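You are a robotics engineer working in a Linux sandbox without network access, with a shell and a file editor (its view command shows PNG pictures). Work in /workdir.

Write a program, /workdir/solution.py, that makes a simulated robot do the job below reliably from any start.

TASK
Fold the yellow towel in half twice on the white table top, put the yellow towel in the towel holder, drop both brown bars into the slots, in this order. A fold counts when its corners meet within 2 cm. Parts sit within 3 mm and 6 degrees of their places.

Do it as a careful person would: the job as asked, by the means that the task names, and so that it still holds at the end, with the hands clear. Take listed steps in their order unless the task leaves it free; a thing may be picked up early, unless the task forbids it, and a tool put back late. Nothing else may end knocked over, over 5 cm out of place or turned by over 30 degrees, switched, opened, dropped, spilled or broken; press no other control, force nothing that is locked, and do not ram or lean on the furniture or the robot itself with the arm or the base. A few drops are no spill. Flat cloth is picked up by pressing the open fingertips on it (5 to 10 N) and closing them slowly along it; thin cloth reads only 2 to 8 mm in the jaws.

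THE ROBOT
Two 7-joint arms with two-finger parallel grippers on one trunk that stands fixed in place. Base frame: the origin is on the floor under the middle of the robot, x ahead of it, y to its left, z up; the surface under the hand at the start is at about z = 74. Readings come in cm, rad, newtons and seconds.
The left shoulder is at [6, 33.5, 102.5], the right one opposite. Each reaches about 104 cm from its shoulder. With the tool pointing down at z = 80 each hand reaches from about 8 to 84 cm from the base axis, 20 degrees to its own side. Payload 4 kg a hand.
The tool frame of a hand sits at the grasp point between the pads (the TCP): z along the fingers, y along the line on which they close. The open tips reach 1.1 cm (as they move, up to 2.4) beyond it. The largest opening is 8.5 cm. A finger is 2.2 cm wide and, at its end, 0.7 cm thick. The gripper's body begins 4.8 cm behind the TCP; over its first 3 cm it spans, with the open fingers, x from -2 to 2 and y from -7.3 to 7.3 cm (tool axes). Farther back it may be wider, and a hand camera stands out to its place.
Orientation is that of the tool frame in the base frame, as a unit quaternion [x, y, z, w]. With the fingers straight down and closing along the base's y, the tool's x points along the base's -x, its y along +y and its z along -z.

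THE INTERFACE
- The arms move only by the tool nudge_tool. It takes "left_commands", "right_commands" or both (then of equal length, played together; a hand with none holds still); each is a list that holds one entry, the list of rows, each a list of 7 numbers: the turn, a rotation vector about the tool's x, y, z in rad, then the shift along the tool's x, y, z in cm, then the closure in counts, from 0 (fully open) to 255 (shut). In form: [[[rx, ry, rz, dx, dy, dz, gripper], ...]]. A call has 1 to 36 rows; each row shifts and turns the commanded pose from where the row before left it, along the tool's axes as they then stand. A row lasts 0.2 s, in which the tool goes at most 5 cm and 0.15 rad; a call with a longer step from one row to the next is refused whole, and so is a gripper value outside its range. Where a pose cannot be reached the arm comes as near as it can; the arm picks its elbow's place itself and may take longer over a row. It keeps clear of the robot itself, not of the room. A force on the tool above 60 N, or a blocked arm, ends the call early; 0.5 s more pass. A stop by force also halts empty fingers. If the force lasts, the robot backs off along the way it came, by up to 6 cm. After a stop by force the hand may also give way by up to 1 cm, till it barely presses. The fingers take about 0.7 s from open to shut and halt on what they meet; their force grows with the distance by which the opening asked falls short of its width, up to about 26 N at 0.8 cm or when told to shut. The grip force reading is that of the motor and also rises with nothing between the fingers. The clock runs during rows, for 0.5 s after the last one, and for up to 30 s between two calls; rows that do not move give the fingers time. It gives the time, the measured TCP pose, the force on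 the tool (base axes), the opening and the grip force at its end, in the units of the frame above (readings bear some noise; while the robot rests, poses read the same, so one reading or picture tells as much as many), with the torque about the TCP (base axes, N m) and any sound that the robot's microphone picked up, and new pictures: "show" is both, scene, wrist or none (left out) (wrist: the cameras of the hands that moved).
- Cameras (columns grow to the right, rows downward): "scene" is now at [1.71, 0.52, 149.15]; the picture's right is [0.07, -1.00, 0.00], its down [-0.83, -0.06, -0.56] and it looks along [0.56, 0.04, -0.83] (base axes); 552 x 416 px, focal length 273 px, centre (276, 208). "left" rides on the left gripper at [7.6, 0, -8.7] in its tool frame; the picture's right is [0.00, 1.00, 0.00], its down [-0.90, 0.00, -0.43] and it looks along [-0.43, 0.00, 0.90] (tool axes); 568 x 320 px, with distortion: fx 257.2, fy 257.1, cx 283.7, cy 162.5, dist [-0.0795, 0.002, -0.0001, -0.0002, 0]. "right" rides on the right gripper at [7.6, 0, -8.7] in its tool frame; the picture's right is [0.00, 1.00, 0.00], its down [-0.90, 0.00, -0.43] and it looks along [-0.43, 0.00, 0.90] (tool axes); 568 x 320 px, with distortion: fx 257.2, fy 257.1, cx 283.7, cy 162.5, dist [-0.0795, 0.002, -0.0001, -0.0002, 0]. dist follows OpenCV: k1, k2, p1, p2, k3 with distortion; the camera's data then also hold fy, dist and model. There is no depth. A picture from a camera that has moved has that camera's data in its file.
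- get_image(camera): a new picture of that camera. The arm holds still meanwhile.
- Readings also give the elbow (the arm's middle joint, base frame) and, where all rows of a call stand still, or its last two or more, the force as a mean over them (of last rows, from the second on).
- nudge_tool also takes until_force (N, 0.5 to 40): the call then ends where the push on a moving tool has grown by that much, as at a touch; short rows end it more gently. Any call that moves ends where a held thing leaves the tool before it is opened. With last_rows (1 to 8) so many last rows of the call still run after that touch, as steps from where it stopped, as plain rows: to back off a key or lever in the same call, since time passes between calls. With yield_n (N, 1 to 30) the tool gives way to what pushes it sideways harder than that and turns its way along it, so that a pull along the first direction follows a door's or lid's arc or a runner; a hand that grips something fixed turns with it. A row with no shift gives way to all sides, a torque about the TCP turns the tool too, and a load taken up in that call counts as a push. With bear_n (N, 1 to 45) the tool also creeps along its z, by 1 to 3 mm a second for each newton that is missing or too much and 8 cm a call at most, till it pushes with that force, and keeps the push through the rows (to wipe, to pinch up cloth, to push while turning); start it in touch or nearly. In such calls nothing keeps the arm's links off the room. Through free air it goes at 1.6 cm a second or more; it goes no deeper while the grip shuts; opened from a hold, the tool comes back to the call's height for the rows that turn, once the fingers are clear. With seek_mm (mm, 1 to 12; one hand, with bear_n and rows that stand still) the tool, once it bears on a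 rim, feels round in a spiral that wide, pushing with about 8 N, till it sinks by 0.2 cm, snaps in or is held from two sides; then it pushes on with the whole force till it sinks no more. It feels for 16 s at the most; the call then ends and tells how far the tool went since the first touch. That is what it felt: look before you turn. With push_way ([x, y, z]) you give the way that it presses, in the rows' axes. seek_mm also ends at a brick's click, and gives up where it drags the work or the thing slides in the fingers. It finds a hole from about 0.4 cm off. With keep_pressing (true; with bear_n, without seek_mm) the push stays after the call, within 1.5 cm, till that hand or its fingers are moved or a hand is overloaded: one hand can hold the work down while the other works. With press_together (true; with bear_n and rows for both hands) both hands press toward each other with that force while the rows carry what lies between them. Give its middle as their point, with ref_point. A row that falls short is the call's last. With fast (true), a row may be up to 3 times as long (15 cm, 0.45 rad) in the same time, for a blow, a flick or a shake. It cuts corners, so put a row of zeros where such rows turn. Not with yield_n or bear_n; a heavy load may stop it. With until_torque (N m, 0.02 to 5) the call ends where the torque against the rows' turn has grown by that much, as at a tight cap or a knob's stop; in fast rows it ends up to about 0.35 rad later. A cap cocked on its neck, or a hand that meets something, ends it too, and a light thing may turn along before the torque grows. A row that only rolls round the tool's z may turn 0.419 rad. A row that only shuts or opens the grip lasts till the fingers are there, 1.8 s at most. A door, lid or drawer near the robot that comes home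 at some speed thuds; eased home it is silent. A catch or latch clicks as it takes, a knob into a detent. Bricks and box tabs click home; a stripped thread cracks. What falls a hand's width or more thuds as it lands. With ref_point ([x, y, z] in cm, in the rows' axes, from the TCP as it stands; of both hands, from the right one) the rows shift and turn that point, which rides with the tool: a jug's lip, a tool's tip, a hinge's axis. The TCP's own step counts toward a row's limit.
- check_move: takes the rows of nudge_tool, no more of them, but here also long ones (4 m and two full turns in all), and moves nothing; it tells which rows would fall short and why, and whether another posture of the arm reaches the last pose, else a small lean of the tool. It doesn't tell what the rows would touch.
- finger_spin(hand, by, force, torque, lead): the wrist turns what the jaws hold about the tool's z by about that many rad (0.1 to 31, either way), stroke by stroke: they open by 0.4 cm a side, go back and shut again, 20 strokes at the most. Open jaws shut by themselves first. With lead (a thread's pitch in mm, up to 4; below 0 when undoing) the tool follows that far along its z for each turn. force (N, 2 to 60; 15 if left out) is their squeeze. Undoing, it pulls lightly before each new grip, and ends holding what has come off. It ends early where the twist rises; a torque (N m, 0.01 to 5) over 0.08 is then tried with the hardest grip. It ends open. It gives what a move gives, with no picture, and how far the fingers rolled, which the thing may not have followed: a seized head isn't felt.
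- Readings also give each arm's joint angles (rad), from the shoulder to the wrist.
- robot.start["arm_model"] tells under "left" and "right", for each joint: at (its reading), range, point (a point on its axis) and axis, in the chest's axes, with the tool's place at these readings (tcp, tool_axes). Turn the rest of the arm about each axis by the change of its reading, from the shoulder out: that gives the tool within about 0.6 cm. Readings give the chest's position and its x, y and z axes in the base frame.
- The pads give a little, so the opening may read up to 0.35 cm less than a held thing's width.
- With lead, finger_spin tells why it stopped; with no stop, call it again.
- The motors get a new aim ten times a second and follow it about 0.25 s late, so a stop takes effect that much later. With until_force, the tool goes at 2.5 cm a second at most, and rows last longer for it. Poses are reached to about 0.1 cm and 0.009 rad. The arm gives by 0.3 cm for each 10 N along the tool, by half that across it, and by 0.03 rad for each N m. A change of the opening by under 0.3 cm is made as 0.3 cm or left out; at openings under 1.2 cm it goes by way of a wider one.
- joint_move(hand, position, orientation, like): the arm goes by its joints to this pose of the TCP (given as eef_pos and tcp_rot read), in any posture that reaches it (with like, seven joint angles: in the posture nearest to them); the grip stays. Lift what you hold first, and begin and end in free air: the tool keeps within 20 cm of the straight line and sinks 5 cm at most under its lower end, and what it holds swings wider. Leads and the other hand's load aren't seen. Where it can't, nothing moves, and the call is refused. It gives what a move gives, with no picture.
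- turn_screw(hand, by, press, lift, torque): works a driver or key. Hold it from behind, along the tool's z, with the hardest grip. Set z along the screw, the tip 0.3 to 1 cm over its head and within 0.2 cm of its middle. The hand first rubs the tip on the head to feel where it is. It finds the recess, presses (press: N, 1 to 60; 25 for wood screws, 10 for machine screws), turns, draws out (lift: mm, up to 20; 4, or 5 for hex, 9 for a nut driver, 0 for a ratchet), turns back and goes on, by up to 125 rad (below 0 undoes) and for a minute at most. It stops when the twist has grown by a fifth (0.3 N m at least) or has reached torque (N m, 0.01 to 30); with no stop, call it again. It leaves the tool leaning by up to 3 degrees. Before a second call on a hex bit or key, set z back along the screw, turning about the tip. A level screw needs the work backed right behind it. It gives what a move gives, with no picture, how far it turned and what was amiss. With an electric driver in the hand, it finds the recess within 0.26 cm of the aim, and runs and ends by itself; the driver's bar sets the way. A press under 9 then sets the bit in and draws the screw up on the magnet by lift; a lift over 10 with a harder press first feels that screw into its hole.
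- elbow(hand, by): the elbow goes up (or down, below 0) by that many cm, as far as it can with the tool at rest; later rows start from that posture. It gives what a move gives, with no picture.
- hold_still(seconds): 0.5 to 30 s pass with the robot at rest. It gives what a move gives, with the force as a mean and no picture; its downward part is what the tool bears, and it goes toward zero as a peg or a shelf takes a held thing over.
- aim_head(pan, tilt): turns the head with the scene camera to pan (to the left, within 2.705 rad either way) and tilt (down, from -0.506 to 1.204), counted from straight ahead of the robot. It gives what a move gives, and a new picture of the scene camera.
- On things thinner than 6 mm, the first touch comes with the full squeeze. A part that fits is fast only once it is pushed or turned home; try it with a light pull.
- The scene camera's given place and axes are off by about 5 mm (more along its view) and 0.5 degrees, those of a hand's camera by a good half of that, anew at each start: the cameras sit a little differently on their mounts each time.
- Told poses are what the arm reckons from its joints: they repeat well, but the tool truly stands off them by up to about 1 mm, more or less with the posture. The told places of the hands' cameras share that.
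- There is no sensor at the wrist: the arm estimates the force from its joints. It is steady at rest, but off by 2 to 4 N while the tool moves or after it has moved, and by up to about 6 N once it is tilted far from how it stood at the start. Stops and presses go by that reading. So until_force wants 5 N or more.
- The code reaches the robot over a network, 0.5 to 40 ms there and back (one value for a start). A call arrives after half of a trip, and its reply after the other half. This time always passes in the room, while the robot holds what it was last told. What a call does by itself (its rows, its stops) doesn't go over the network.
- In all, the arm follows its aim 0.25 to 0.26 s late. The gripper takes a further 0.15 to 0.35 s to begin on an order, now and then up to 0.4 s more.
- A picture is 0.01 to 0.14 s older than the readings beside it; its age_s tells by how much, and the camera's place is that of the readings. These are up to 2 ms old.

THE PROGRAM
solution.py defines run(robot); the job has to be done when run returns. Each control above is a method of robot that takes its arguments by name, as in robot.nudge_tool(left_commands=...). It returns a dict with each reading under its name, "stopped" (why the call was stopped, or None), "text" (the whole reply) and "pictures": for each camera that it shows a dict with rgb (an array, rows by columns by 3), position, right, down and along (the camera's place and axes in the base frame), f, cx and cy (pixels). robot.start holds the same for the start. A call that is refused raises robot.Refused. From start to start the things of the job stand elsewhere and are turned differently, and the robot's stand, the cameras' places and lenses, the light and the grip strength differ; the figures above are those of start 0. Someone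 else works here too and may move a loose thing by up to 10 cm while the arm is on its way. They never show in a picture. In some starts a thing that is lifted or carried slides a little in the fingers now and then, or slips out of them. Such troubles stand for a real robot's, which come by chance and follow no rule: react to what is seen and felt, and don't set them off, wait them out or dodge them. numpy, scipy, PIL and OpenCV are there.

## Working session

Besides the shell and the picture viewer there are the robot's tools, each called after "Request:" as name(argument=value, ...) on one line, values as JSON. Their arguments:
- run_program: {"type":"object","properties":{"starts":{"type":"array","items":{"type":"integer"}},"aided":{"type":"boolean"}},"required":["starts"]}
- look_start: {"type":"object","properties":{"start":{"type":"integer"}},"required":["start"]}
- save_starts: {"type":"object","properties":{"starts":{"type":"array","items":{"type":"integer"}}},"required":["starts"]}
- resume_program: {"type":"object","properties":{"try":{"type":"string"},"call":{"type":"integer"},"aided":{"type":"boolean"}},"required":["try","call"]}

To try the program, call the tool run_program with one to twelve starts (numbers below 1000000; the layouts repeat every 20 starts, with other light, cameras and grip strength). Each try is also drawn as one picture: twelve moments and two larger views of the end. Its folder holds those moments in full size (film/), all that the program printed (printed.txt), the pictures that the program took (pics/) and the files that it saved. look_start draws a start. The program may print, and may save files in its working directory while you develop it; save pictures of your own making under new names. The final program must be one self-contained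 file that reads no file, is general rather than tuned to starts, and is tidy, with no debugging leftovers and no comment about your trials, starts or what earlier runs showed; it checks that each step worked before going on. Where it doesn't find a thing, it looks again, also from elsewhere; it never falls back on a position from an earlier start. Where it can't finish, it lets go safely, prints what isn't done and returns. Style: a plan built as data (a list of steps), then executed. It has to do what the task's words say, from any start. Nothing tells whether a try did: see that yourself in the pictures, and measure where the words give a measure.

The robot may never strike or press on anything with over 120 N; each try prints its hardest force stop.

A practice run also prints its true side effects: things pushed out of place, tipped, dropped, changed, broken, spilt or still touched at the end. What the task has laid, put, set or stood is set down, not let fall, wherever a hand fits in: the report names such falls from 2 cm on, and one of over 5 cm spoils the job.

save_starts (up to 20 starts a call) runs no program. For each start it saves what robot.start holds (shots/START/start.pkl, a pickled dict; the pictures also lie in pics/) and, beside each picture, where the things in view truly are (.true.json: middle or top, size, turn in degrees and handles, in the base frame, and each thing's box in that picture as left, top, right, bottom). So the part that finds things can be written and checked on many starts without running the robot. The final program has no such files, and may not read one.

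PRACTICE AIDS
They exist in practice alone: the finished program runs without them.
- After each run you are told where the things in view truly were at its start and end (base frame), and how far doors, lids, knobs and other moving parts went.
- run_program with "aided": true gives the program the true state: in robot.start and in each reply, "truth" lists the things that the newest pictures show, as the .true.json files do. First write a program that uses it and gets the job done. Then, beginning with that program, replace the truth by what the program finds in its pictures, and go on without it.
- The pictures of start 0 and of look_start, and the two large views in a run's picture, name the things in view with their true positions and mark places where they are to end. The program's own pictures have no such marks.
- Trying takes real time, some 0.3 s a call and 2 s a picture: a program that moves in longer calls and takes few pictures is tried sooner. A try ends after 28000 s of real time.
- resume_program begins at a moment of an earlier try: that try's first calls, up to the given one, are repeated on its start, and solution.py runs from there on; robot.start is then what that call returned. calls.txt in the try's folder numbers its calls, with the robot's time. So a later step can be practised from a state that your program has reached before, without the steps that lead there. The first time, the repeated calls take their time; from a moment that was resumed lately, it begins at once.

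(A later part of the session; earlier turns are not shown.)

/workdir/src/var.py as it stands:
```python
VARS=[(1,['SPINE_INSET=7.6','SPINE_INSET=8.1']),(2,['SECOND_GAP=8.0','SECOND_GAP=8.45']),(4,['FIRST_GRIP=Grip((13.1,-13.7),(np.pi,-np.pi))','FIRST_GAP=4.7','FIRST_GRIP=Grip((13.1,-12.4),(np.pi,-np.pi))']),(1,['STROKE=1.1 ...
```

Request:
run_program(starts=[60,61,62,63,64,65,66,67,68,69,70,71], aided=true)

```text
start 60: the program ran to its end; ended at 228 s after 113 calls; force stops 0; side effects: none; picture: runs/067_start60/film.png
truly, at the start (base frame, cm): yellow towel middle [60.0, -1.5, 74.1], its own corners [[74.6, 19.3, 74.1], [45.4, 19.3, 74.1], [45.4, -22.1, 74.1], [74.7, -22.4, 74.1]], 99% lying open; white table top top [73.5, -21.5, 74.0], turned 90.0 degrees; towel holder top [59.0, 35.5, 74.8], turned 90.0 degrees; holder bar middle [58.5, -27.9, 75.0], turned -179.0 degrees; holder bar middle [60.3, -37.7, 75.0], turned 179.0 degrees; towel holder middle [59.0, 35.5, 77.0], turned -90.0 degrees; teal mailer left inner wall middle [53.5, -43.8, 74.1], turned to 0.0 degrees (shut 90.0, open 0.0); teal mailer left wall top middle [53.5, -46.7, 74.1], turned to 0.0 degrees (shut 90.0, open 0.0); teal mailer left outer wall middle [53.5, -49.7, 74.1], turned to -0.0 degrees (shut 90.0, open 0.0); teal mailer left front ear middle [45.6, -50.4, 74.1], turned to -0.0 degrees (shut 90.0, open 0.0); teal mailer left back ear middle [61.4, -50.4, 74.1], turned to 0.0 degrees (shut 90.0, open 0.0)
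truly, at the end (base frame, cm): yellow towel middle [59.0, 37.8, 75.4], its own corners [[49.6, 45.3, 75.4], [49.0, 44.2, 74.9], [50.1, 46.2, 75.0], [50.8, 46.3, 75.3]], 25% lying open; towel holder top [59.0, 35.5, 74.8], turned 90.0 degrees
truly, parts that move: teal mailer left inner wall turns from 90 (shut) to 0 (open) degrees: 0 at the start, 0 to 0 on the way, 0 at the end; teal mailer left wall top turns from 90 (shut) to 0 (open) degrees: 0 at the start, 0 to 0 on the way, 0 at the end; teal mailer left outer wall turns from 90 (shut) to 0 (open) degrees: -0 at the start, -0 to -0 on the way, -0 at the end; teal mailer left front ear turns from 90 (shut) to 0 (open) degrees: -0 at the start, -0 to -0 on the way, -0 at the end; teal mailer left back ear turns from 90 (shut) to 0 (open) degrees: 0 at the start, 0 to 0 on the way, 0 at the end; teal mailer front wall turns from 90 (shut) to 0 (open) degrees: 0 at the start, 0 to 0 on the way, 0 at the end; teal mailer right front ear turns from 90 (shut) to 0 (open) degrees: -0 at the start, -0 to -0 on the way, -0 at the end; teal mailer right outer wall turns from 90 (shut) to 0 (open) degrees: -0 at the start, -0 to -0 on the way, -0 at the end
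Done.

start 61: the program ran to its end; ended at 249 s after 121 calls; force stops 0; side effects: none; picture: runs/067_start61/film.png
truly, at the start (base frame, cm): yellow towel middle [43.3, -4.2, 74.1], its own corners [[56.6, 17.5, 74.1], [27.4, 15.6, 74.1], [30.0, -25.7, 74.1], [59.2, -24.1, 74.1]], 100% lying open; white table top top [53.5, -26.5, 74.0], turned 90.0 degrees; towel holder top [39.0, 30.5, 74.8], turned 90.0 degrees; holder bar middle [51.8, -33.0, 75.0], turned 176.0 degrees; holder bar middle [38.9, -39.4, 75.0], turned 176.0 degrees; towel holder middle [39.0, 30.5, 77.0], turned -90.0 degrees; teal mailer left lid wing middle [49.6, -56.6, 74.1], turned to 0.0 degrees (shut 90.0, open 0.0); teal mailer left inner wall middle [33.5, -48.8, 74.1], turned to 0.0 degrees (shut 90.0, open 0.0); teal mailer left back ear middle [41.4, -55.4, 74.1], turned to 0.0 degrees (shut 90.0, open 0.0); teal mailer left wall top middle [33.5, -51.8, 74.1], turned to 0.0 degrees (shut 90.0, open 0.0); teal mailer left outer wall middle [33.5, -54.7, 74.1], turned to -0.0 degrees (shut 90.0, open 0.0); teal mailer tuck flap middle [57.0, -66.0, 74.1], turned to -0.0 degrees (shut 90.0, open 0.0); leaflet middle [75.4, -66.0, 87.3], turned -90.0 degrees
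truly, at the end (base frame, cm): yellow towel middle [38.5, 34.4, 75.3], its own corners [[27.9, 40.6, 75.5], [28.2, 40.6, 74.9], [28.4, 40.6, 75.1], [28.6, 41.0, 75.5]], 25% lying open; towel holder top [39.0, 30.5, 74.8], turned 90.0 degrees; teal mailer right front ear middle [25.6, -76.6, 74.1], turned to -0.0 degrees (shut 90.0, open 0.0); teal mailer front wall middle [25.5, -66.0, 74.1], turned to 0.0 degrees (shut 90.0, open 0.0); teal mailer right outer wall middle [33.5, -77.2, 74.1], turned to -0.0 degrees (shut 90.0, open 0.0); teal mailer right wall top middle [33.5, -80.2, 74.1], turned to 0.0 degrees (shut 90.0, open 0.0); teal mailer right inner wall middle [33.5, -83.2, 74.1], turned to 0.0 degrees (shut 90.0, open 0.0); teal mailer middle [33.5, -66.0, 74.1], turned -90.0 degrees; towel holder middle [39.0, 30.5, 77.0], turned -90.0 degrees; sesame brittle packet middle [38.5, -93.2, 75.3], turned -2.0 degrees; teal mailer right back ear middle [41.4, -76.6, 74.1], turned to 0.0 degrees (shut 90.0, open 0.0); teal mailer back wall middle [41.6, -66.0, 74.1], turned to -0.0 degrees (shut 90.0, open 0.0)
truly, parts that move: teal mailer left lid wing turns from 90 (shut) to 0 (open) degrees: 0 at the start, 0 to 0 on the way, 0 at the end; teal mailer left inner wall turns from 90 (shut) to 0 (open) degrees: 0 at the start, 0 to 0 on the way, 0 at the end; teal mailer left back ear turns from 90 (shut) to 0 (open) degrees: 0 at the start, 0 to 0 on the way, 0 at the end; teal mailer left wall top turns from 90 (shut) to 0 (open) degrees: 0 at the start, 0 to 0 on the way, 0 at the end; teal mailer left outer wall turns from 90 (shut) to 0 (open) degrees: -0 at the start, -0 to -0 on the way, -0 at the end; teal mailer tuck flap turns from 90 (shut)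 to 0 (open) degrees: -0 at the start, -0 to -0 on the way, -0 at the end; teal mailer back wall turns from 90 (shut) to 0 (open) degrees: -0 at the start, -0 to -0 on the way, -0 at the end; teal mailer left front ear turns from 90 (shut) to 0 (open) degrees: -0 at the start, -0 to -0 on the way, -0 at the end
Done.

start 62: the program ran to its end; ended at 249 s after 122 calls; force stops 0; side effects: none; picture: runs/067_start62/film.png
truly, at the start (base frame, cm): yellow towel middle [40.0, -1.5, 74.1], its own corners [[54.6, 19.3, 74.1], [25.4, 19.3, 74.1], [25.4, -22.1, 74.1], [54.7, -22.4, 74.1]], 99% lying open; white table top top [53.5, -21.5, 74.0], turned 90.0 degrees; towel holder top [39.0, 35.5, 74.8], turned 90.0 degrees; holder bar middle [54.0, -26.9, 75.0], turned -176.0 degrees; holder bar middle [37.5, -38.5, 75.0], turned 171.0 degrees; towel holder middle [39.0, 35.5, 77.0], turned -90.0 degrees; teal mailer left inner wall middle [33.5, -43.8, 74.1], turned to 0.0 degrees (shut 90.0, open 0.0); teal mailer left back ear middle [41.4, -50.4, 74.1], turned to 0.0 degrees (shut 90.0, open 0.0); teal mailer left wall top middle [33.5, -46.8, 74.1], turned to 0.0 degrees (shut 90.0, open 0.0); teal mailer left lid wing middle [49.6, -51.6, 74.1], turned to 0.0 degrees (shut 90.0, open 0.0); teal mailer left outer wall middle [33.5, -49.7, 74.1], turned to -0.0 degrees (shut 90.0, open 0.0); teal mailer left front ear middle [25.6, -50.4, 74.1], turned to -0.0 degrees (shut 90.0, open 0.0)
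truly, at the end (base frame, cm): yellow towel middle [38.3, 35.6, 75.3], its own corners [[27.7, 42.0, 75.4], [28.9, 42.8, 74.9], [28.7, 42.7, 75.1], [27.8, 41.4, 75.2]], 25% lying open; towel holder top [39.0, 35.5, 74.8], turned 90.0 degrees; teal mailer right front ear middle [25.6, -71.6, 74.1], turned to -0.0 degrees (shut 90.0, open 0.0); teal mailer front wall middle [25.5, -61.0, 74.1], turned to 0.0 degrees (shut 90.0, open 0.0); teal mailer right inner wall middle [33.5, -78.2, 74.1], turned to 0.0 degrees (shut 90.0, open 0.0); teal mailer right wall top middle [33.5, -75.2, 74.1], turned to 0.0 degrees (shut 90.0, open 0.0); teal mailer right outer wall middle [33.5, -72.2, 74.1], turned to -0.0 degrees (shut 90.0, open 0.0); teal mailer middle [33.5, -61.0, 74.1], turned -90.0 degrees; towel holder middle [39.0, 35.5, 77.0], turned -90.0 degrees; sesame brittle packet middle [38.5, -88.2, 75.3], turned -2.0 degrees; teal mailer right back ear middle [41.4, -71.6, 74.1], turned to 0.0 degrees (shut 90.0, open 0.0)
truly, parts that move: teal mailer left inner wall turns from 90 (shut) to 0 (open) degrees: 0 at the start, 0 to 0 on the way, 0 at the end; teal mailer left back ear turns from 90 (shut) to 0 (open) degrees: 0 at the start, 0 to 0 on the way, 0 at the end; teal mailer left wall top turns from 90 (shut) to 0 (open) degrees: 0 at the start, 0 to 0 on the way, 0 at the end; teal mailer left lid wing turns from 90 (shut) to 0 (open) degrees: 0 at the start, 0 to 0 on the way, 0 at the end; teal mailer left outer wall turns from 90 (shut) to 0 (open) degrees: -0 at the start, -0 to -0 on the way, -0 at the end; teal mailer left front ear turns from 90 (shut) to 0 (open) degrees: -0 at the start, -0 to -0 on the way, -0 at the end; teal mailer back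 wall turns from 90 (shut) to 0 (open) degrees: -0 at the start, -0 to -0 on the way, -0 at the end; teal mailer front wall turns from 90 (shut) to 0 (open) degrees: 0 at the start, 0 to 0 on the way, 0 at the end
put the towel in the holder: stopped in row 3 (left hand): the held thing left the tool; the commanded pose is now the measured one
Done.

start 63: the program ran to its end; ended at 287 s after 144 calls; force stops 0; side effects: none; picture: runs/067_start63/film.png
truly, at the start (base frame, cm): yellow towel middle [60.8, 4.1, 74.1], its own corners [[71.4, 27.2, 74.1], [42.6, 21.8, 74.1], [50.2, -18.8, 74.1], [79.0, -13.8, 74.1]], 100% lying open; white table top top [68.5, -16.5, 74.0], turned 90.0 degrees; towel holder top [54.0, 40.5, 74.8], turned 90.0 degrees; holder bar middle [55.6, -24.0, 75.0], turned 179.0 degrees; holder bar middle [51.8, -32.0, 75.0], turned 176.0 degrees; towel holder middle [54.0, 40.5, 77.0], turned -90.0 degrees; teal mailer left inner wall middle [48.5, -38.8, 74.1], turned to 0.0 degrees (shut 90.0, open 0.0); teal mailer left wall top middle [48.5, -41.8, 74.1], turned to 0.0 degrees (shut 90.0, open 0.0); teal mailer left outer wall middle [48.5, -44.7, 74.1], turned to -0.0 degrees (shut 90.0, open 0.0)
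truly, at the end (base frame, cm): yellow towel middle [53.7, 40.3, 75.6], its own corners [[43.5, 46.5, 75.1], [43.4, 45.9, 74.9], [44.5, 47.7, 74.9], [45.7, 49.3, 74.9]], 24% lying open; towel holder top [54.0, 40.5, 74.8], turned 90.0 degrees; towel holder middle [54.0, 40.5, 77.0], turned -90.0 degrees
truly, parts that move: teal mailer left inner wall turns from 90 (shut) to 0 (open) degrees: 0 at the start, 0 to 0 on the way, 0 at the end; teal mailer left wall top turns from 90 (shut) to 0 (open) degrees: 0 at the start, 0 to 0 on the way, 0 at the end; teal mailer left outer wall turns from 90 (shut) to 0 (open) degrees: -0 at the start, -0 to -0 on the way, -0 at the end; teal mailer front wall turns from 90 (shut) to 0 (open) degrees: 0 at the start, 0 to 0 on the way, 0 at the end; teal mailer right front ear turns from 90 (shut) to 0 (open) degrees: -0 at the start, -0 to -0 on the way, -0 at the end; teal mailer left front ear turns from 90 (shut) to 0 (open) degrees: -0 at the start, -0 to -0 on the way, -0 at the end; teal mailer right outer wall turns from 90 (shut) to 0 (open) degrees: -0 at the start, -0 to -0 on the way, -0 at the end; teal mailer right wall top turns from 90 (shut) to 0 (open) degrees: 0 at the start, 0 to 0 on the way, 0 at the end
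fold the towel in half again: the lower layer is not in the fingers
put the towel in the holder: stopped in row 4 (left hand): the arm was blocked (forearm on something outside); the commanded pose is now the measured one
Done.

start 64: the program ran to its end; ended at 240 s after 113 calls; force stops 0; side effects: none; picture: runs/067_start64/film.png
truly, at the start (base frame, cm): yellow towel middle [45.0, -6.5, 74.1], its own corners [[59.7, 14.3, 74.1], [30.4, 14.3, 74.1], [30.3, -27.1, 74.1], [59.6, -27.4, 74.1]], 99% lying open; white table top top [58.5, -26.5, 74.0], turned 90.0 degrees; towel holder top [44.0, 30.5, 74.8], turned 90.0 degrees; holder bar middle [41.3, -28.9, 75.0], turned 180.0 degrees; holder bar middle [40.6, -39.3, 75.0], turned 151.0 degrees; towel holder middle [44.0, 30.5, 77.0], turned -90.0 degrees; teal mailer left inner wall middle [38.5, -48.8, 74.1], turned to 0.0 degrees (shut 90.0, open 0.0); teal mailer left wall top middle [38.5, -51.8, 74.1], turned to 0.0 degrees (shut 90.0, open 0.0); teal mailer left back ear middle [46.4, -55.4, 74.1], turned to 0.0 degrees (shut 90.0, open 0.0); teal mailer left lid wing middle [54.6, -56.6, 74.1], turned to 0.0 degrees (shut 90.0, open 0.0); teal mailer left outer wall middle [38.5, -54.7, 74.1], turned to -0.0 degrees (shut 90.0, open 0.0); teal mailer left front ear middle [30.6, -55.4, 74.1], turned to -0.0 degrees (shut 90.0, open 0.0)
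truly, at the end (base frame, cm): yellow towel middle [44.1, 34.3, 75.2], its own corners [[33.9, 41.1, 75.4], [34.5, 41.4, 74.9], [34.8, 41.4, 75.1], [35.1, 41.4, 75.3]], 26% lying open; towel holder top [44.0, 30.5, 74.8], turned 90.0 degrees; teal mailer right front ear middle [30.6, -76.6, 74.1], turned to -0.0 degrees (shut 90.0, open 0.0); teal mailer front wall middle [30.5, -66.0, 74.1], turned to 0.0 degrees (shut 90.0, open 0.0); towel holder middle [44.0, 30.5, 77.0], turned -90.0 degrees; teal mailer right outer wall middle [38.5, -77.3, 74.1], turned to -0.0 degrees (shut 90.0, open 0.0); teal mailer right wall top middle [38.5, -80.2, 74.1], turned to 0.0 degrees (shut 90.0, open 0.0); teal mailer right inner wall middle [38.5, -83.2, 74.1], turned to 0.0 degrees (shut 90.0, open 0.0); teal mailer middle [38.5, -66.0, 74.1], turned -90.0 degrees
truly, parts that move: teal mailer left inner wall turns from 90 (shut) to 0 (open) degrees: 0 at the start, 0 to 0 on the way, 0 at the end; teal mailer left wall top turns from 90 (shut) to 0 (open) degrees: 0 at the start, 0 to 0 on the way, 0 at the end; teal mailer left back ear turns from 90 (shut) to 0 (open) degrees: 0 at the start, 0 to 0 on the way, 0 at the end; teal mailer left lid wing turns from 90 (shut) to 0 (open) degrees: 0 at the start, 0 to 0 on the way, 0 at the end; teal mailer left outer wall turns from 90 (shut) to 0 (open) degrees: -0 at the start, -0 to -0 on the way, -0 at the end; teal mailer left front ear turns from 90 (shut) to 0 (open) degrees: -0 at the start, -0 to -0 on the way, -0 at the end; teal mailer front wall turns from 90 (shut) to 0 (open) degrees: 0 at the start, 0 to 0 on the way, 0 at the end; teal mailer back wall turns from 90 (shut) to 0 (open) degrees: -0 at the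 start, -0 to -0 on the way, -0 at the end
Done.

start 65: the program ran to its end; ended at 231 s after 108 calls; force stops 0; side effects: none; picture: runs/067_start65/film.png
truly, at the start (base frame, cm): yellow towel middle [50.0, 3.5, 74.1], its own corners [[64.7, 24.3, 74.1], [35.4, 24.3, 74.1], [35.3, -17.1, 74.1], [64.6, -17.4, 74.1]], 99% lying open; white table top top [63.5, -16.5, 74.0], turned 90.0 degrees; towel holder top [49.0, 40.5, 74.8], turned 90.0 degrees; holder bar middle [42.3, -20.3, 75.0], turned -175.0 degrees; holder bar middle [54.1, -27.4, 75.0], turned -167.0 degrees; towel holder middle [49.0, 40.5, 77.0], turned -90.0 degrees; teal mailer left inner wall middle [43.5, -38.8, 74.1], turned to 0.0 degrees (shut 90.0, open 0.0); teal mailer left wall top middle [43.5, -41.8, 74.1], turned to 0.0 degrees (shut 90.0, open 0.0); teal mailer left back ear middle [51.4, -45.4, 74.1], turned to 0.0 degrees (shut 90.0, open 0.0); teal mailer left outer wall middle [43.5, -44.7, 74.1], turned to -0.0 degrees (shut 90.0, open 0.0); teal mailer left lid wing middle [59.6, -46.6, 74.1], turned to 0.0 degrees (shut 90.0, open 0.0)
truly, at the end (base frame, cm): yellow towel middle [48.8, 40.4, 75.6], its own corners [[38.7, 46.9, 75.3], [38.9, 46.6, 74.9], [39.1, 46.8, 75.0], [39.0, 46.9, 75.2]], 22% lying open; towel holder top [49.0, 40.5, 74.8], turned 90.0 degrees; teal mailer right front ear middle [35.6, -66.6, 74.1], turned to -0.0 degrees (shut 90.0, open 0.0); towel holder middle [49.0, 40.5, 77.0], turned -90.0 degrees; teal mailer front wall middle [35.5, -56.0, 74.1], turned to 0.0 degrees (shut 90.0, open 0.0)
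truly, parts that move: teal mailer left inner wall turns from 90 (shut) to 0 (open) degrees: 0 at the start, 0 to 0 on the way, 0 at the end; teal mailer left wall top turns from 90 (shut) to 0 (open) degrees: 0 at the start, 0 to 0 on the way, 0 at the end; teal mailer left back ear turns from 90 (shut) to 0 (open) degrees: 0 at the start, 0 to 0 on the way, 0 at the end; teal mailer left outer wall turns from 90 (shut) to 0 (open) degrees: -0 at the start, -0 to -0 on the way, -0 at the end; teal mailer left lid wing turns from 90 (shut) to 0 (open) degrees: 0 at the start, 0 to 0 on the way, 0 at the end; teal mailer front wall turns from 90 (shut) to 0 (open) degrees: 0 at the start, 0 to 0 on the way, 0 at the end; teal mailer right front ear turns from 90 (shut) to 0 (open) degrees: -0 at the start, -0 to -0 on the way, -0 at the end; teal mailer right outer wall turns from 90 (shut) to 0 (open) degrees: -0 at the start, -0 to -0 on the way, -0 at the end
put the towel in the holder: stopped in row 1 (left hand): the arm was blocked (upper arm on something outside); the commanded pose is now the measured one
Done.

start 66: the program ran to its end; ended at 240 s after 118 calls; force stops 0; side effects: none; picture: runs/067_start66/film.png
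truly, at the start (base frame, cm): yellow towel middle [50.0, -1.5, 74.1], its own corners [[64.7, 19.3, 74.1], [35.4, 19.3, 74.1], [35.3, -22.1, 74.1], [64.6, -22.4, 74.1]], 99% lying open; white table top top [63.5, -21.5, 74.0], turned 90.0 degrees; towel holder top [49.0, 35.5, 74.8], turned 90.0 degrees; holder bar middle [43.8, -25.8, 75.0], turned 174.0 degrees; holder bar middle [51.7, -37.4, 75.0], turned 157.0 degrees; towel holder middle [49.0, 35.5, 77.0], turned -90.0 degrees; teal mailer left inner wall middle [43.5, -43.8, 74.1], turned to 0.0 degrees (shut 90.0, open 0.0); teal mailer left wall top middle [43.5, -46.8, 74.1], turned to 0.0 degrees (shut 90.0, open 0.0); teal mailer left outer wall middle [43.5, -49.7, 74.1], turned to -0.0 degrees (shut 90.0, open 0.0); teal mailer left back ear middle [51.4, -50.4, 74.1], turned to 0.0 degrees (shut 90.0, open 0.0); teal mailer left lid wing middle [59.6, -51.6, 74.1], turned to 0.0 degrees (shut 90.0, open 0.0); teal mailer left front ear middle [35.6, -50.4, 74.1], turned to -0.0 degrees (shut 90.0, open 0.0)
truly, at the end (base frame, cm): yellow towel middle [49.7, 37.1, 75.4], its own corners [[40.2, 46.0, 75.0], [41.5, 45.5, 74.9], [42.4, 45.4, 75.0], [42.4, 46.4, 75.7]], 27% lying open; towel holder top [49.0, 35.5, 74.8], turned 90.0 degrees; teal mailer right front ear middle [35.6, -71.6, 74.1], turned to -0.0 degrees (shut 90.0, open 0.0); teal mailer front wall middle [35.5, -61.0, 74.1], turned to 0.0 degrees (shut 90.0, open 0.0); towel holder middle [49.0, 35.5, 77.0], turned -90.0 degrees; teal mailer right inner wall middle [43.5, -78.2, 74.1], turned to 0.0 degrees (shut 90.0, open 0.0); teal mailer right wall top middle [43.5, -75.2, 74.1], turned to 0.0 degrees (shut 90.0, open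 0.0)
truly, parts that move: teal mailer left inner wall turns from 90 (shut) to 0 (open) degrees: 0 at the start, 0 to 0 on the way, 0 at the end; teal mailer left wall top turns from 90 (shut) to 0 (open) degrees: 0 at the start, 0 to 0 on the way, 0 at the end; teal mailer left outer wall turns from 90 (shut) to 0 (open) degrees: -0 at the start, -0 to -0 on the way, -0 at the end; teal mailer left back ear turns from 90 (shut) to 0 (open) degrees: 0 at the start, 0 to 0 on the way, 0 at the end; teal mailer left lid wing turns from 90 (shut) to 0 (open) degrees: 0 at the start, 0 to 0 on the way, 0 at the end; teal mailer left front ear turns from 90 (shut) to 0 (open) degrees: -0 at the start, -0 to -0 on the way, -0 at the end; teal mailer front wall turns from 90 (shut) to 0 (open) degrees: 0 at the start, 0 to 0 on the way, 0 at the end; teal mailer right front ear turns from 90 (shut) to 0 (open) degrees: -0 at the start, -0 to -0 on the way, -0 at the end
put the towel in the holder: stopped in row 4 (left hand): the held thing left the tool; the commanded pose is now the measured one
Done.

start 67: the program ran to its end; ended at 261 s after 133 calls; force stops 0; side effects: none; picture: runs/067_start67/film.png
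truly, at the start (base frame, cm): yellow towel middle [53.7, -10.5, 74.1], its own corners [[68.9, 9.9, 74.1], [39.7, 10.7, 74.1], [38.4, -30.7, 74.1], [67.7, -31.8, 74.1]], 100% lying open; white table top top [68.5, -31.5, 74.0], turned 90.0 degrees; towel holder top [54.0, 25.5, 74.8], turned 90.0 degrees; holder bar middle [57.7, -40.4, 75.0], turned -177.0 degrees; holder bar middle [55.8, -47.4, 75.0], turned -11.0 degrees; towel holder middle [54.0, 25.5, 77.0], turned -90.0 degrees; teal mailer left inner wall middle [48.5, -53.8, 74.1], turned to 0.0 degrees (shut 90.0, open 0.0); teal mailer left wall top middle [48.5, -56.7, 74.1], turned to 0.0 degrees (shut 90.0, open 0.0)
truly, at the end (base frame, cm): yellow towel middle [54.0, -1.5, 75.0], its own corners [[41.7, 4.4, 74.3], [41.9, 3.6, 74.1], [59.0, 3.7, 74.1], [51.4, 7.6, 76.6]], 30% lying open; white table top top [68.5, -31.5, 74.0], turned 90.0 degrees; towel holder top [54.0, 25.5, 74.8], turned 90.0 degrees; holder bar middle [57.7, -40.4, 75.0], turned -177.0 degrees; holder bar middle [55.8, -47.4, 75.0], turned -11.0 degrees; towel holder middle [54.0, 25.5, 77.0], turned -90.0 degrees; teal mailer right front ear middle [40.6, -81.6, 74.1], turned to -0.0 degrees (shut 90.0, open 0.0); teal mailer front wall middle [40.5, -71.0, 74.1], turned to 0.0 degrees (shut 90.0, open 0.0)
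truly, parts that move: teal mailer left inner wall turns from 90 (shut) to 0 (open) degrees: 0 at the start, 0 to 0 on the way, 0 at the end; teal mailer left wall top turns from 90 (shut) to 0 (open) degrees: 0 at the start, 0 to 0 on the way, 0 at the end; teal mailer left front ear turns from 90 (shut) to 0 (open) degrees: -0 at the start, -0 to -0 on the way, -0 at the end; teal mailer left outer wall turns from 90 (shut) to 0 (open) degrees: -0 at the start, -0 to -0 on the way, -0 at the end; teal mailer front wall turns from 90 (shut) to 0 (open) degrees: 0 at the start, 0 to 0 on the way, 0 at the end; teal mailer left back ear turns from 90 (shut) to 0 (open) degrees: 0 at the start, 0 to 0 on the way, 0 at the end; teal mailer right front ear turns from 90 (shut) to 0 (open) degrees: -0 at the start, -0 to -0 on the way, -0 at the end; teal mailer back wall turns from 90 (shut) to 0 (open) degrees: -0 at the start, -0 to -0 on the way, -0 at the end
fold the towel in half again: the lower layer is not in the fingers
fold the towel in half again: the lower layer is not in the fingers
Not done: fold the towel in half again; put the towel in the holder

start 68: the program ran to its end; ended at 163 s after 93 calls; force stops 0; side effects: none; picture: runs/067_start68/film.png
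truly, at the start (base frame, cm): yellow towel middle [45.0, -6.5, 74.1], its own corners [[59.6, 14.3, 74.1], [30.4, 14.3, 74.1], [30.4, -27.1, 74.1], [59.7, -27.4, 74.1]], 99% lying open; white table top top [58.5, -26.5, 74.0], turned 90.0 degrees; towel holder top [44.0, 30.5, 74.8], turned 90.0 degrees; holder bar middle [45.9, -32.8, 75.0], turned 1.0 degrees; holder bar middle [51.3, -44.0, 75.0], turned 168.0 degrees; towel holder middle [44.0, 30.5, 77.0], turned -90.0 degrees; teal mailer left inner wall middle [38.5, -48.8, 74.1], turned to 0.0 degrees (shut 90.0, open 0.0); teal mailer left wall top middle [38.5, -51.7, 74.1], turned to 0.0 degrees (shut 90.0, open 0.0); teal mailer left back ear middle [46.4, -55.4, 74.1], turned to 0.0 degrees (shut 90.0, open 0.0); teal mailer left outer wall middle [38.5, -54.7, 74.1], turned to -0.0 degrees (shut 90.0, open 0.0); teal mailer left lid wing middle [54.6, -56.6, 74.1], turned to 0.0 degrees (shut 90.0, open 0.0)
truly, at the end (base frame, cm): yellow towel middle [49.4, 3.4, 74.4], its own corners [[38.9, 10.3, 74.2], [39.2, 9.3, 74.1], [39.8, 10.3, 74.3], [42.6, 11.8, 74.1]], 29% lying open; white table top top [58.5, -26.5, 74.0], turned 90.0 degrees; towel holder top [44.0, 30.5, 74.8], turned 90.0 degrees; holder bar middle [45.9, -32.8, 75.0], turned 1.0 degrees; holder bar middle [51.3, -44.0, 75.0], turned 168.0 degrees; teal mailer right front ear middle [30.6, -76.6, 74.1], turned to -0.0 degrees (shut 90.0, open 0.0); teal mailer front wall middle [30.5, -66.0, 74.1], turned to 0.0 degrees (shut 90.0, open 0.0); towel holder middle [44.0, 30.5, 77.0], turned -90.0 degrees; teal mailer right outer wall middle [38.5, -77.2, 74.1], turned to -0.0 degrees (shut 90.0, open 0.0); teal mailer right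 wall top middle [38.5, -80.2, 74.1], turned to 0.0 degrees (shut 90.0, open 0.0); teal mailer right inner wall middle [38.5, -83.2, 74.1], turned to 0.0 degrees (shut 90.0, open 0.0); teal mailer middle [38.5, -66.0, 74.1], turned -90.0 degrees
truly, parts that move: teal mailer left inner wall turns from 90 (shut) to 0 (open) degrees: 0 at the start, 0 to 0 on the way, 0 at the end; teal mailer left wall top turns from 90 (shut) to 0 (open) degrees: 0 at the start, 0 to 0 on the way, 0 at the end; teal mailer left back ear turns from 90 (shut) to 0 (open) degrees: 0 at the start, 0 to 0 on the way, 0 at the end; teal mailer left outer wall turns from 90 (shut) to 0 (open) degrees: -0 at the start, -0 to -0 on the way, -0 at the end; teal mailer left lid wing turns from 90 (shut) to 0 (open) degrees: 0 at the start, 0 to 0 on the way, 0 at the end; teal mailer left front ear turns from 90 (shut) to 0 (open) degrees: -0 at the start, -0 to -0 on the way, -0 at the end; teal mailer front wall turns from 90 (shut) to 0 (open) degrees: 0 at the start, 0 to 0 on the way, 0 at the end; teal mailer back wall turns from 90 (shut) to 0 (open) degrees: -0 at the start, -0 to -0 on the way, -0 at the end
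fold the towel in half again: the towel does not lie folded once
fold the towel in half again: the towel does not lie folded once
Not done: fold the towel in half again; put the towel in the holder

start 69: the program ran to its end; ended at 241 s after 120 calls; force stops 0; side effects: none; picture: runs/067_start69/film.png
truly, at the start (base frame, cm): yellow towel middle [43.0, -4.9, 74.1], its own corners [[57.6, 15.9, 74.1], [28.3, 15.8, 74.1], [28.4, -25.6, 74.1], [57.7, -25.8, 74.1]], 99% lying open; white table top top [58.5, -26.5, 74.0], turned 90.0 degrees; towel holder top [44.0, 30.5, 74.8], turned 90.0 degrees; holder bar middle [38.5, -34.3, 75.0], turned -172.0 degrees; holder bar middle [43.5, -41.4, 75.0], turned -4.0 degrees; towel holder middle [44.0, 30.5, 77.0], turned -90.0 degrees; teal mailer left inner wall middle [38.5, -48.8, 74.1], turned to 0.0 degrees (shut 90.0, open 0.0); teal mailer left wall top middle [38.5, -51.8, 74.1], turned to 0.0 degrees (shut 90.0, open 0.0); teal mailer left back ear middle [46.4, -55.4, 74.1], turned to 0.0 degrees (shut 90.0, open 0.0); teal mailer left outer wall middle [38.5, -54.7, 74.1], turned to -0.0 degrees (shut 90.0, open 0.0); teal mailer left lid wing middle [54.6, -56.6, 74.1], turned to 0.0 degrees (shut 90.0, open 0.0); teal mailer left front ear middle [30.6, -55.4, 74.1], turned to -0.0 degrees (shut 90.0, open 0.0)
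truly, at the end (base frame, cm): yellow towel middle [45.1, 32.8, 75.5], its own corners [[36.2, 41.4, 75.0], [37.7, 41.3, 74.9], [37.9, 41.4, 75.0], [36.7, 41.4, 74.9]], 24% lying open; towel holder top [44.0, 30.5, 74.8], turned 90.0 degrees; teal mailer right front ear middle [30.6, -76.6, 74.1], turned to -0.0 degrees (shut 90.0, open 0.0); teal mailer front wall middle [30.5, -66.0, 74.1], turned to 0.0 degrees (shut 90.0, open 0.0); towel holder middle [44.0, 30.5, 77.0], turned -90.0 degrees; teal mailer right outer wall middle [38.5, -77.3, 74.1], turned to -0.0 degrees (shut 90.0, open 0.0); teal mailer right wall top middle [38.5, -80.2, 74.1], turned to 0.0 degrees (shut 90.0, open 0.0); teal mailer right inner wall middle [38.5, -83.2, 74.1], turned to 0.0 degrees (shut 90.0, open 0.0); teal mailer middle [38.5, -66.0, 74.1], turned -90.0 degrees
truly, parts that move: teal mailer left inner wall turns from 90 (shut) to 0 (open) degrees: 0 at the start, 0 to 0 on the way, 0 at the end; teal mailer left wall top turns from 90 (shut) to 0 (open) degrees: 0 at the start, 0 to 0 on the way, 0 at the end; teal mailer left back ear turns from 90 (shut) to 0 (open) degrees: 0 at the start, 0 to 0 on the way, 0 at the end; teal mailer left outer wall turns from 90 (shut) to 0 (open) degrees: -0 at the start, -0 to -0 on the way, -0 at the end; teal mailer left lid wing turns from 90 (shut) to 0 (open) degrees: 0 at the start, 0 to 0 on the way, 0 at the end; teal mailer left front ear turns from 90 (shut) to 0 (open) degrees: -0 at the start, -0 to -0 on the way, -0 at the end; teal mailer front wall turns from 90 (shut) to 0 (open) degrees: 0 at the start, 0 to 0 on the way, 0 at the end; teal mailer back wall turns from 90 (shut) to 0 (open) degrees: -0 at the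 start, -0 to -0 on the way, -0 at the end
put the towel in the holder: stopped in row 3 (left hand): the held thing left the tool; the commanded pose is now the measured one
Done.

start 70: the program ran to its end; ended at 299 s after 146 calls; force stops 0; side effects: none; picture: runs/067_start70/film.png
truly, at the start (base frame, cm): yellow towel middle [49.3, -10.2, 74.1], its own corners [[62.6, 11.5, 74.1], [33.4, 9.6, 74.1], [36.0, -31.7, 74.1], [65.3, -30.1, 74.1]], 100% lying open; white table top top [63.5, -31.5, 74.0], turned 90.0 degrees; towel holder top [49.0, 25.5, 74.8], turned 90.0 degrees; holder bar middle [46.4, -37.8, 75.0], turned -172.0 degrees; holder bar middle [46.1, -45.5, 75.0], turned -175.0 degrees; towel holder middle [49.0, 25.5, 77.0], turned -90.0 degrees; teal mailer left inner wall middle [43.5, -53.8, 74.1], turned to 0.0 degrees (shut 90.0, open 0.0); teal mailer left wall top middle [43.5, -56.7, 74.1], turned to 0.0 degrees (shut 90.0, open 0.0); teal mailer left back ear middle [51.4, -60.4, 74.1], turned to 0.0 degrees (shut 90.0, open 0.0); teal mailer left lid wing middle [59.6, -61.6, 74.1], turned to 0.0 degrees (shut 90.0, open 0.0); teal mailer left outer wall middle [43.5, -59.7, 74.1], turned to -0.0 degrees (shut 90.0, open 0.0); teal mailer back wall middle [51.6, -71.0, 74.1], turned to -0.0 degrees (shut 90.0, open 0.0); teal mailer lid middle [59.5, -71.0, 74.1], turned to -0.0 degrees (shut 90.0, open 0.0); teal mailer middle [43.5, -71.0, 74.1], turned -90.0 degrees; teal mailer tuck flap middle [67.0, -71.0, 74.1], turned to -0.0 degrees (shut 90.0, open 0.0)
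truly, at the end (base frame, cm): yellow towel middle [47.6, 28.1, 75.3], its own corners [[36.4, 31.8, 75.2], [36.4, 33.1, 74.9], [36.3, 32.9, 75.1], [37.9, 33.8, 75.6]], 25% lying open; towel holder top [49.0, 25.5, 74.8], turned 90.0 degrees; teal mailer right front ear middle [35.6, -81.6, 74.1], turned to -0.0 degrees (shut 90.0, open 0.0); teal mailer front wall middle [35.5, -71.0, 74.1], turned to 0.0 degrees (shut 90.0, open 0.0); towel holder middle [49.0, 25.5, 77.0], turned -90.0 degrees; teal mailer right outer wall middle [43.5, -82.2, 74.1], turned to -0.0 degrees (shut 90.0, open 0.0)
truly, parts that move: teal mailer left inner wall turns from 90 (shut) to 0 (open) degrees: 0 at the start, 0 to 0 on the way, 0 at the end; teal mailer left wall top turns from 90 (shut) to 0 (open) degrees: 0 at the start, 0 to 0 on the way, 0 at the end; teal mailer left back ear turns from 90 (shut) to 0 (open) degrees: 0 at the start, 0 to 0 on the way, 0 at the end; teal mailer left lid wing turns from 90 (shut) to 0 (open) degrees: 0 at the start, 0 to 0 on the way, 0 at the end; teal mailer left outer wall turns from 90 (shut) to 0 (open) degrees: -0 at the start, -0 to -0 on the way, -0 at the end; teal mailer back wall turns from 90 (shut) to 0 (open) degrees: -0 at the start, -0 to -0 on the way, -0 at the end; teal mailer lid turns from 90 (shut) to 0 (open) degrees: -0 at the start, -0 to -0 on the way, -0 at the end; teal mailer tuck flap turns from 90 (shut) to 0 (open) degrees: -0 at the start, -0 to -0 on the way, -0 at the end
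fold the towel in half again: the lower layer is not in the fingers
put the towel in the holder: stopped in row 3 (right hand): the held thing left the tool; the commanded pose is now the measured one
Done.

start 71: the program ran to its end; ended at 251 s after 124 calls; force stops 0; side effects: none; picture: runs/067_start71/film.png
truly, at the start (base frame, cm): yellow towel middle [55.0, -1.5, 74.1], its own corners [[69.6, 19.3, 74.1], [40.4, 19.3, 74.1], [40.4, -22.1, 74.1], [69.7, -22.4, 74.1]], 99% lying open; white table top top [68.5, -21.5, 74.0], turned 90.0 degrees; towel holder top [54.0, 35.5, 74.8], turned 90.0 degrees; holder bar middle [62.4, -27.2, 75.0], turned -172.0 degrees; holder bar middle [55.7, -37.3, 75.0], turned -10.0 degrees; towel holder middle [54.0, 35.5, 77.0], turned -90.0 degrees; teal mailer left inner wall middle [48.5, -43.8, 74.1], turned to 0.0 degrees (shut 90.0, open 0.0); teal mailer left wall top middle [48.5, -46.7, 74.1], turned to 0.0 degrees (shut 90.0, open 0.0); teal mailer left outer wall middle [48.5, -49.7, 74.1], turned to -0.0 degrees (shut 90.0, open 0.0); teal mailer left back ear middle [56.4, -50.4, 74.1], turned to 0.0 degrees (shut 90.0, open 0.0); teal mailer left front ear middle [40.6, -50.4, 74.1], turned to -0.0 degrees (shut 90.0, open 0.0)
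truly, at the end (base frame, cm): yellow towel middle [54.0, 36.2, 75.3], its own corners [[45.3, 45.4, 75.3], [46.0, 45.1, 74.9], [46.3, 45.0, 75.1], [46.2, 45.6, 75.2]], 26% lying open; towel holder top [54.0, 35.5, 74.8], turned 90.0 degrees; teal mailer right front ear middle [40.6, -71.6, 74.1], turned to -0.0 degrees (shut 90.0, open 0.0); towel holder middle [54.0, 35.5, 77.0], turned -90.0 degrees
truly, parts that move: teal mailer left inner wall turns from 90 (shut) to 0 (open) degrees: 0 at the start, 0 to 0 on the way, 0 at the end; teal mailer left wall top turns from 90 (shut) to 0 (open) degrees: 0 at the start, 0 to 0 on the way, 0 at the end; teal mailer left outer wall turns from 90 (shut) to 0 (open) degrees: -0 at the start, -0 to -0 on the way, -0 at the end; teal mailer left back ear turns from 90 (shut) to 0 (open) degrees: 0 at the start, 0 to 0 on the way, 0 at the end; teal mailer left front ear turns from 90 (shut) to 0 (open) degrees: -0 at the start, -0 to -0 on the way, -0 at the end; teal mailer front wall turns from 90 (shut) to 0 (open) degrees: 0 at the start, 0 to 0 on the way, 0 at the end; teal mailer right front ear turns from 90 (shut) to 0 (open) degrees: -0 at the start, -0 to -0 on the way, -0 at the end; teal mailer right outer wall turns from 90 (shut) to 0 (open) degrees: -0 at the start, -0 to -0 on the way, -0 at the end
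put the towel in the holder: stopped in row 4 (left hand): the held thing left the tool; the commanded pose is now the measured one
Done.
```

```bash
cd /workdir; python3 t17.py 067 | cut -c1-175 | sed 's/FIRST_GRIP=Grip//;s/,(np.pi,-np.pi))//;s/; STROKE=1.1//'; grep -h "before\|after" runs/067_*/log.txt
```

```text
067_start60 VAR SPINE_INSET=7.6; SECOND_GAP=8.0; ((13.1,-13.7)
    F1 lat R -0.09 L -0.12 in 0.7 1.2 g0.49/0.23 take [2.0 1.5 1.7 1.3] far [0.8 -0.1] near [0.6 0.3] skew -0.4
    F2 lat R  0.17/ 0.05 L  0.17 in 2.3/1.6 g0.55/0.49 take [3.9 4.0 3.9 3.6] y [0.4 -22.1 -22.3] x [0.8 0.8 0.3] M 22.7
    T  in [2.3 2.0 1.7 1.6] len [6.8 5.2 6.6 7.0] g0.64/0.67 take [2.8 1.6 1.7 1.7] y [1.5 1.3 -0.5] x [1.0 0.3 -0.7] M 2.7
067_start61 VAR SPINE_INSET=8.1; SECOND_GAP=8.0; ((13.1,-13.7)
    F1 lat R  0.02 L -0.08 in 0.9 1.5 g0.44/0.36 take [1.6 1.5 1.8 1.7] far [0.3 -0.1] near [0.5 0.4] skew 0.0
    F2 lat R  0.19/ 0.03 L  0.19 in 2.3/1.9 g6.92/7.00 take [3.7 3.6 3.5 2.8] y [1.0 -22.0 -22.2] x [0.7 0.8 0.4] M 23.2
    F2 lat R  0.36/ 0.20 L  0.36 in 2.4/2.0 g5.72/5.84 take [3.7 3.6 3.5 2.8] y [1.0 -22.0 -22.2] x [0.7 0.8 0.4] M 23.2
    F2 lat R  0.46/ 0.30 L  0.46 in 2.5/2.1 g0.44/0.60 take [3.7 3.6 3.5 2.8] y [1.0 -22.0 -22.2] x [0.7 0.8 0.4] M 23.2
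    T  in [1.9 2.2 1.7 1.6] len [6.2 5.6 6.2 6.8] g1.20/1.24 take [0.1 0.4 0.5 0.2] y [0.5 0.2 0.3] x [0.8 0.5 0.3] M 0.9
067_start62 VAR SPINE_INSET=7.6; SECOND_GAP=8.45; ((13.1,-13.7)
    F1 lat R -0.21 L -0.19 in 0.8 1.6 g0.26/0.26 take [1.8 1.7 1.6 1.7] far [0.5 -0.1] near [0.7 0.4] skew 0.0
    F2 lat R  0.14/-0.01 L  0.14 in 2.3/1.7 g0.48/0.64 take [4.0 3.6 3.5 4.0] y [0.0 -21.5 -21.8] x [0.6 1.7 1.3] M 21.8
    T  in [3.0 2.0 1.8 2.6] len [6.2 6.7 7.4 6.2] g0.99/0.70 take [-0.2 -0.1 -0.1 -0.3] y [0.0 1.5 1.7] x [0.6 1.7 1.9] M 2.6
067_start63 VAR SPINE_INSET=8.1; SECOND_GAP=8.45; ((13.1,-13.7)
    F1 lat R -0.24 L -0.23 in 0.8 1.6 g0.47/0.25 take [1.9 1.5 1.7 1.6] far [0.3 -0.1] near [0.5 0.3] skew 0.0
    F2 lat R -0.00/-0.11 L -0.00 in 2.1/1.7 g0.68/0.68 take [3.9 4.2 4.2 3.6] y [0.5 -20.6 -20.9] x [0.6 1.1 0.6] M 21.4
    F2 lat R  0.25/-0.13 L  0.25 in 2.5/1.9 g0.60/0.55 take [3.5 3.9 3.8 3.1] y [1.2 -20.1 -20.3] x [0.8 0.5 0.1] M 21.5
    T  in [1.9 2.6 2.1 0.8] len [6.5 5.8 6.2 8.3] g0.75/0.85 take [0.3 0.2 0.2 0.1] y [2.8 1.2 -0.6] x [2.2 1.0 -0.1] M 4.1
067_start64 VAR SPINE_INSET=7.6; SECOND_GAP=8.0; FIRST_GAP=4.7
    F1 lat R  0.06 L -0.16 in 1.4 1.7 g0.24/0.36 take [1.8 3.1 2.4 1.7] far [0.4 0.6] near [0.1 0.9] skew 2.4
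    F2 lat R  0.37/-0.36 L  0.37 in 2.2/1.9 g0.36/0.76 take [3.5 3.6 3.3 3.3] y [1.2 -21.7 -22.2] x [0.7 2.2 2.0] M 23.4
    T  in [1.5 1.5 1.0 0.6] len [6.2 6.6 7.2 7.8] g0.60/0.65 take [-0.0 0.1 0.1 -0.1] y [1.8 1.6 1.6] x [1.1 0.9 0.6] M 2.1
067_start65 VAR SPINE_INSET=8.1; SECOND_GAP=8.0; FIRST_GAP=4.7
    F1 lat R -0.20 L -0.19 in 1.5 1.4 g0.23/0.23 take [1.8 1.7 1.7 1.7] far [0.5 -0.1] near [0.4 0.3] skew 0.3
    F2 lat R -0.12/-0.22 L -0.12 in 2.3/1.9 g0.52/0.55 take [3.1 3.1 3.2 2.9] y [0.1 -23.0 -23.3] x [0.4 0.9 0.5] M 23.4
    T  in [2.0 1.6 1.3 1.5] len [6.6 5.7 6.3 6.7] g0.72/0.81 take [0.1 -0.0 -0.1 -0.1] y [0.0 -0.1 -0.3] x [0.3 0.4 0.2] M 0.5
067_start66 VAR SPINE_INSET=7.6; SECOND_GAP=8.45; FIRST_GAP=4.7
    F1 lat R -0.25 L -0.18 in 1.6 1.4 g0.28/0.28 take [2.2 2.0 2.5 1.7] far [0.8 0.0] near [1.5 0.3] skew 0.4
    F2 lat R -0.13/-0.26 L -0.13 in 2.2/1.1 g0.37/0.53 take [3.5 4.2 4.2 3.4] y [0.1 -21.5 -21.8] x [0.7 2.1 0.8] M 21.9
    T  in [2.0 1.5 0.5 1.0] len [7.1 5.1 5.5 7.6] g0.81/1.21 take [-0.1 -0.1 -0.1 -0.2] y [1.6 0.0 0.0] x [1.6 2.0 1.1] M 2.3
067_start67 VAR SPINE_INSET=8.1; SECOND_GAP=8.45; FIRST_GAP=4.7
    F1 lat R -0.18 L -0.35 in 1.5 1.3 g0.36/0.24 take [3.1 1.8 1.9 2.5] far [1.5 0.2] near [0.8 0.6] skew -0.4
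    F2 lat R -0.06/-0.48 L -0.06 in 2.2/1.1 g0.40/0.40 take [3.2 4.2 3.9 2.7] y [1.0 -21.8 -22.1] x [2.6 0.7 0.1] M 23.2
    F2 lat R  0.48/-0.39 L  0.48 in 1.7/0.2 g0.72/0.40 take [3.6 3.5 3.5 3.3] y [1.4 -21.3 -22.0] x [2.7 2.8 2.1] M 23.4
    F2 lat R  0.56/-0.38 L  0.56 in 1.7/0.0 g0.68/1.00 take [3.5 3.7 3.5 3.5] y [1.4 -22.0 -22.5] x [2.9 2.4 1.7] M 23.9
067_start68 VAR SPINE_INSET=7.6; SECOND_GAP=8.0; ((13.1,-12.4)
    F1 lat R  0.04 L  0.08 in 2.2 1.5 g0.25/0.25 take [1.7 1.5 1.9 1.6] far [0.6 -0.2] near [1.0 0.2] skew -0.1
    F2 lat R  0.26/ 0.25 L  0.26 in 2.3/1.5 g0.47/0.43 take [3.1 3.3 3.4 2.6] y [0.8 -23.2 -23.5] x [0.9 0.8 0.1] M 24.3
067_start69 VAR SPINE_INSET=8.1; SECOND_GAP=8.0; ((13.1,-12.4)
    F1 lat R -0.12 L -0.22 in 2.2 1.6 g0.23/0.23 take [1.9 1.5 1.8 1.5] far [0.5 -0.1] near [0.8 0.2] skew 0.0
    F2 lat R -0.01/-0.06 L -0.01 in 2.2/1.6 g5.40/5.36 take [3.2 3.2 3.3 3.0] y [0.0 -23.3 -23.5] x [0.5 1.4 1.0] M 23.5
    F2 lat R  0.10/ 0.04 L  0.10 in 2.5/1.8 g1.08/0.48 take [3.2 3.2 3.3 3.0] y [0.0 -23.3 -23.5] x [0.5 1.4 1.0] M 23.5
    T  in [2.1 0.6 0.1 1.5] len [6.4 5.7 6.2 6.6] g0.75/0.81 take [-0.1 0.1 -0.0 -0.1] y [0.0 -0.1 -0.4] x [0.5 1.8 1.5] M 1.8
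067_start70 VAR SPINE_INSET=7.6; SECOND_GAP=8.45; ((13.1,-12.4)
    F1 lat R -0.05 L -0.15 in 2.2 1.5 g0.23/0.23 take [1.8 1.6 1.8 1.6] far [0.5 -0.1] near [0.6 0.3] skew 0.2
    F2 lat R  0.01/-0.09 L  0.01 in 2.3/1.8 g0.68/0.40 take [4.4 4.4 4.4 3.4] y [1.3 -20.1 -20.3] x [1.1 1.2 0.6] M 21.6
    F2 lat R  0.61/-0.12 L  0.61 in 2.3/1.6 g1.04/0.65 take [3.1 4.1 4.1 3.2] y [1.1 -20.3 -20.5] x [1.0 0.5 0.0] M 21.6
    T  in [1.5 1.8 1.2 -0.2] len [6.6 6.8 7.3 8.4] g0.88/0.79 take [0.8 0.6 0.7 0.2] y [2.2 1.7 1.8] x [2.1 0.2 0.2] M 3.1
067_start71 VAR SPINE_INSET=8.1; SECOND_GAP=8.45; ((13.1,-12.4)
    F1 lat R -0.13 L -0.00 in 2.1 1.6 g0.24/0.24 take [1.7 1.6 1.8 1.8] far [0.6 -0.2] near [0.7 0.3] skew 0.2
    F2 lat R  0.08/ 0.03 L  0.08 in 2.1/1.5 g7.39/7.44 take [3.6 4.6 4.5 3.5] y [-0.1 -21.5 -21.7] x [0.5 1.3 0.8] M 21.7
    F2 lat R  0.26/ 0.20 L  0.26 in 2.3/1.6 g6.25/6.20 take [3.6 4.6 4.5 3.5] y [-0.1 -21.5 -21.7] x [0.5 1.3 0.8] M 21.7
    F2 lat R  0.55/ 0.47 L  0.55 in 2.5/1.9 g4.49/4.49 take [3.6 4.6 4.5 3.5] y [-0.1 -21.5 -21.7] x [0.5 1.3 0.8] M 21.7
    F2 lat R  0.73/ 0.65 L  0.73 in 2.6/2.0 g0.68/0.53 take [3.5 4.6 4.5 3.5] y [-0.1 -21.5 -21.7] x [0.5 1.3 0.8] M 21.7
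    T  in [2.2 1.5 1.1 1.8] len [5.8 6.1 6.2 5.9] g1.21/1.21 take [-0.2 0.1 0.0 -0.2] y [0.5 0.5 0.5] x [0.7 1.1 0.8] M 1.2
  before [[1.0,1.5,0.0],[0.3,1.3,-0.3],[-0.7,-0.5,-0.4]] M 2.7 77.7 spine -6.1
  after  [[1.2,1.0,-0.1],[0.5,0.9,-0.4],[-0.6,-1.1,-0.5]] M 2.8 77.3
  before [[0.8,0.5,0.1],[0.5,0.2,-0.3],[0.3,0.3,-0.5]] M 0.9 78.6 spine -6.7
  after  [[0.7,0.4,0.0],[0.5,0.0,-0.4],[0.3,0.0,-0.6]] M 0.8 77.0
  before [[0.6,0.0,-0.1],[1.7,1.5,-0.2],[1.9,1.7,-0.4]] M 2.6 77.6 spine -6.9
  before [[2.2,2.8,-0.2],[1.0,1.2,-0.2],[-0.1,-0.6,-0.2]] M 4.1 77.6 spine -6.6
  before [[1.1,1.8,0.0],[0.9,1.6,-0.2],[0.6,1.6,-0.3]] M 2.1 77.9 spine -7.1
  after  [[1.2,0.3,-0.1],[0.9,0.3,-0.3],[0.6,0.3,-0.5]] M 1.2 77.2
  before [[0.3,0.0,-0.1],[0.4,-0.1,-0.3],[0.2,-0.3,-0.4]] M 0.5 78.0 spine -6.0
  before [[1.6,1.6,0.6],[2.0,0.0,0.1],[1.1,0.0,0.0]] M 2.3 78.0 spine -6.7
  before [[0.5,0.0,-0.1],[1.8,-0.1,-0.2],[1.5,-0.4,-0.3]] M 1.8 78.5 spine -5.1
  before [[2.1,2.2,0.4],[0.2,1.7,-0.2],[0.2,1.8,-0.4]] M 3.1 77.5 spine -6.5
  before [[0.7,0.5,-0.1],[1.1,0.5,-0.3],[0.8,0.5,-0.5]] M 1.2 78.3 spine -8.7
```

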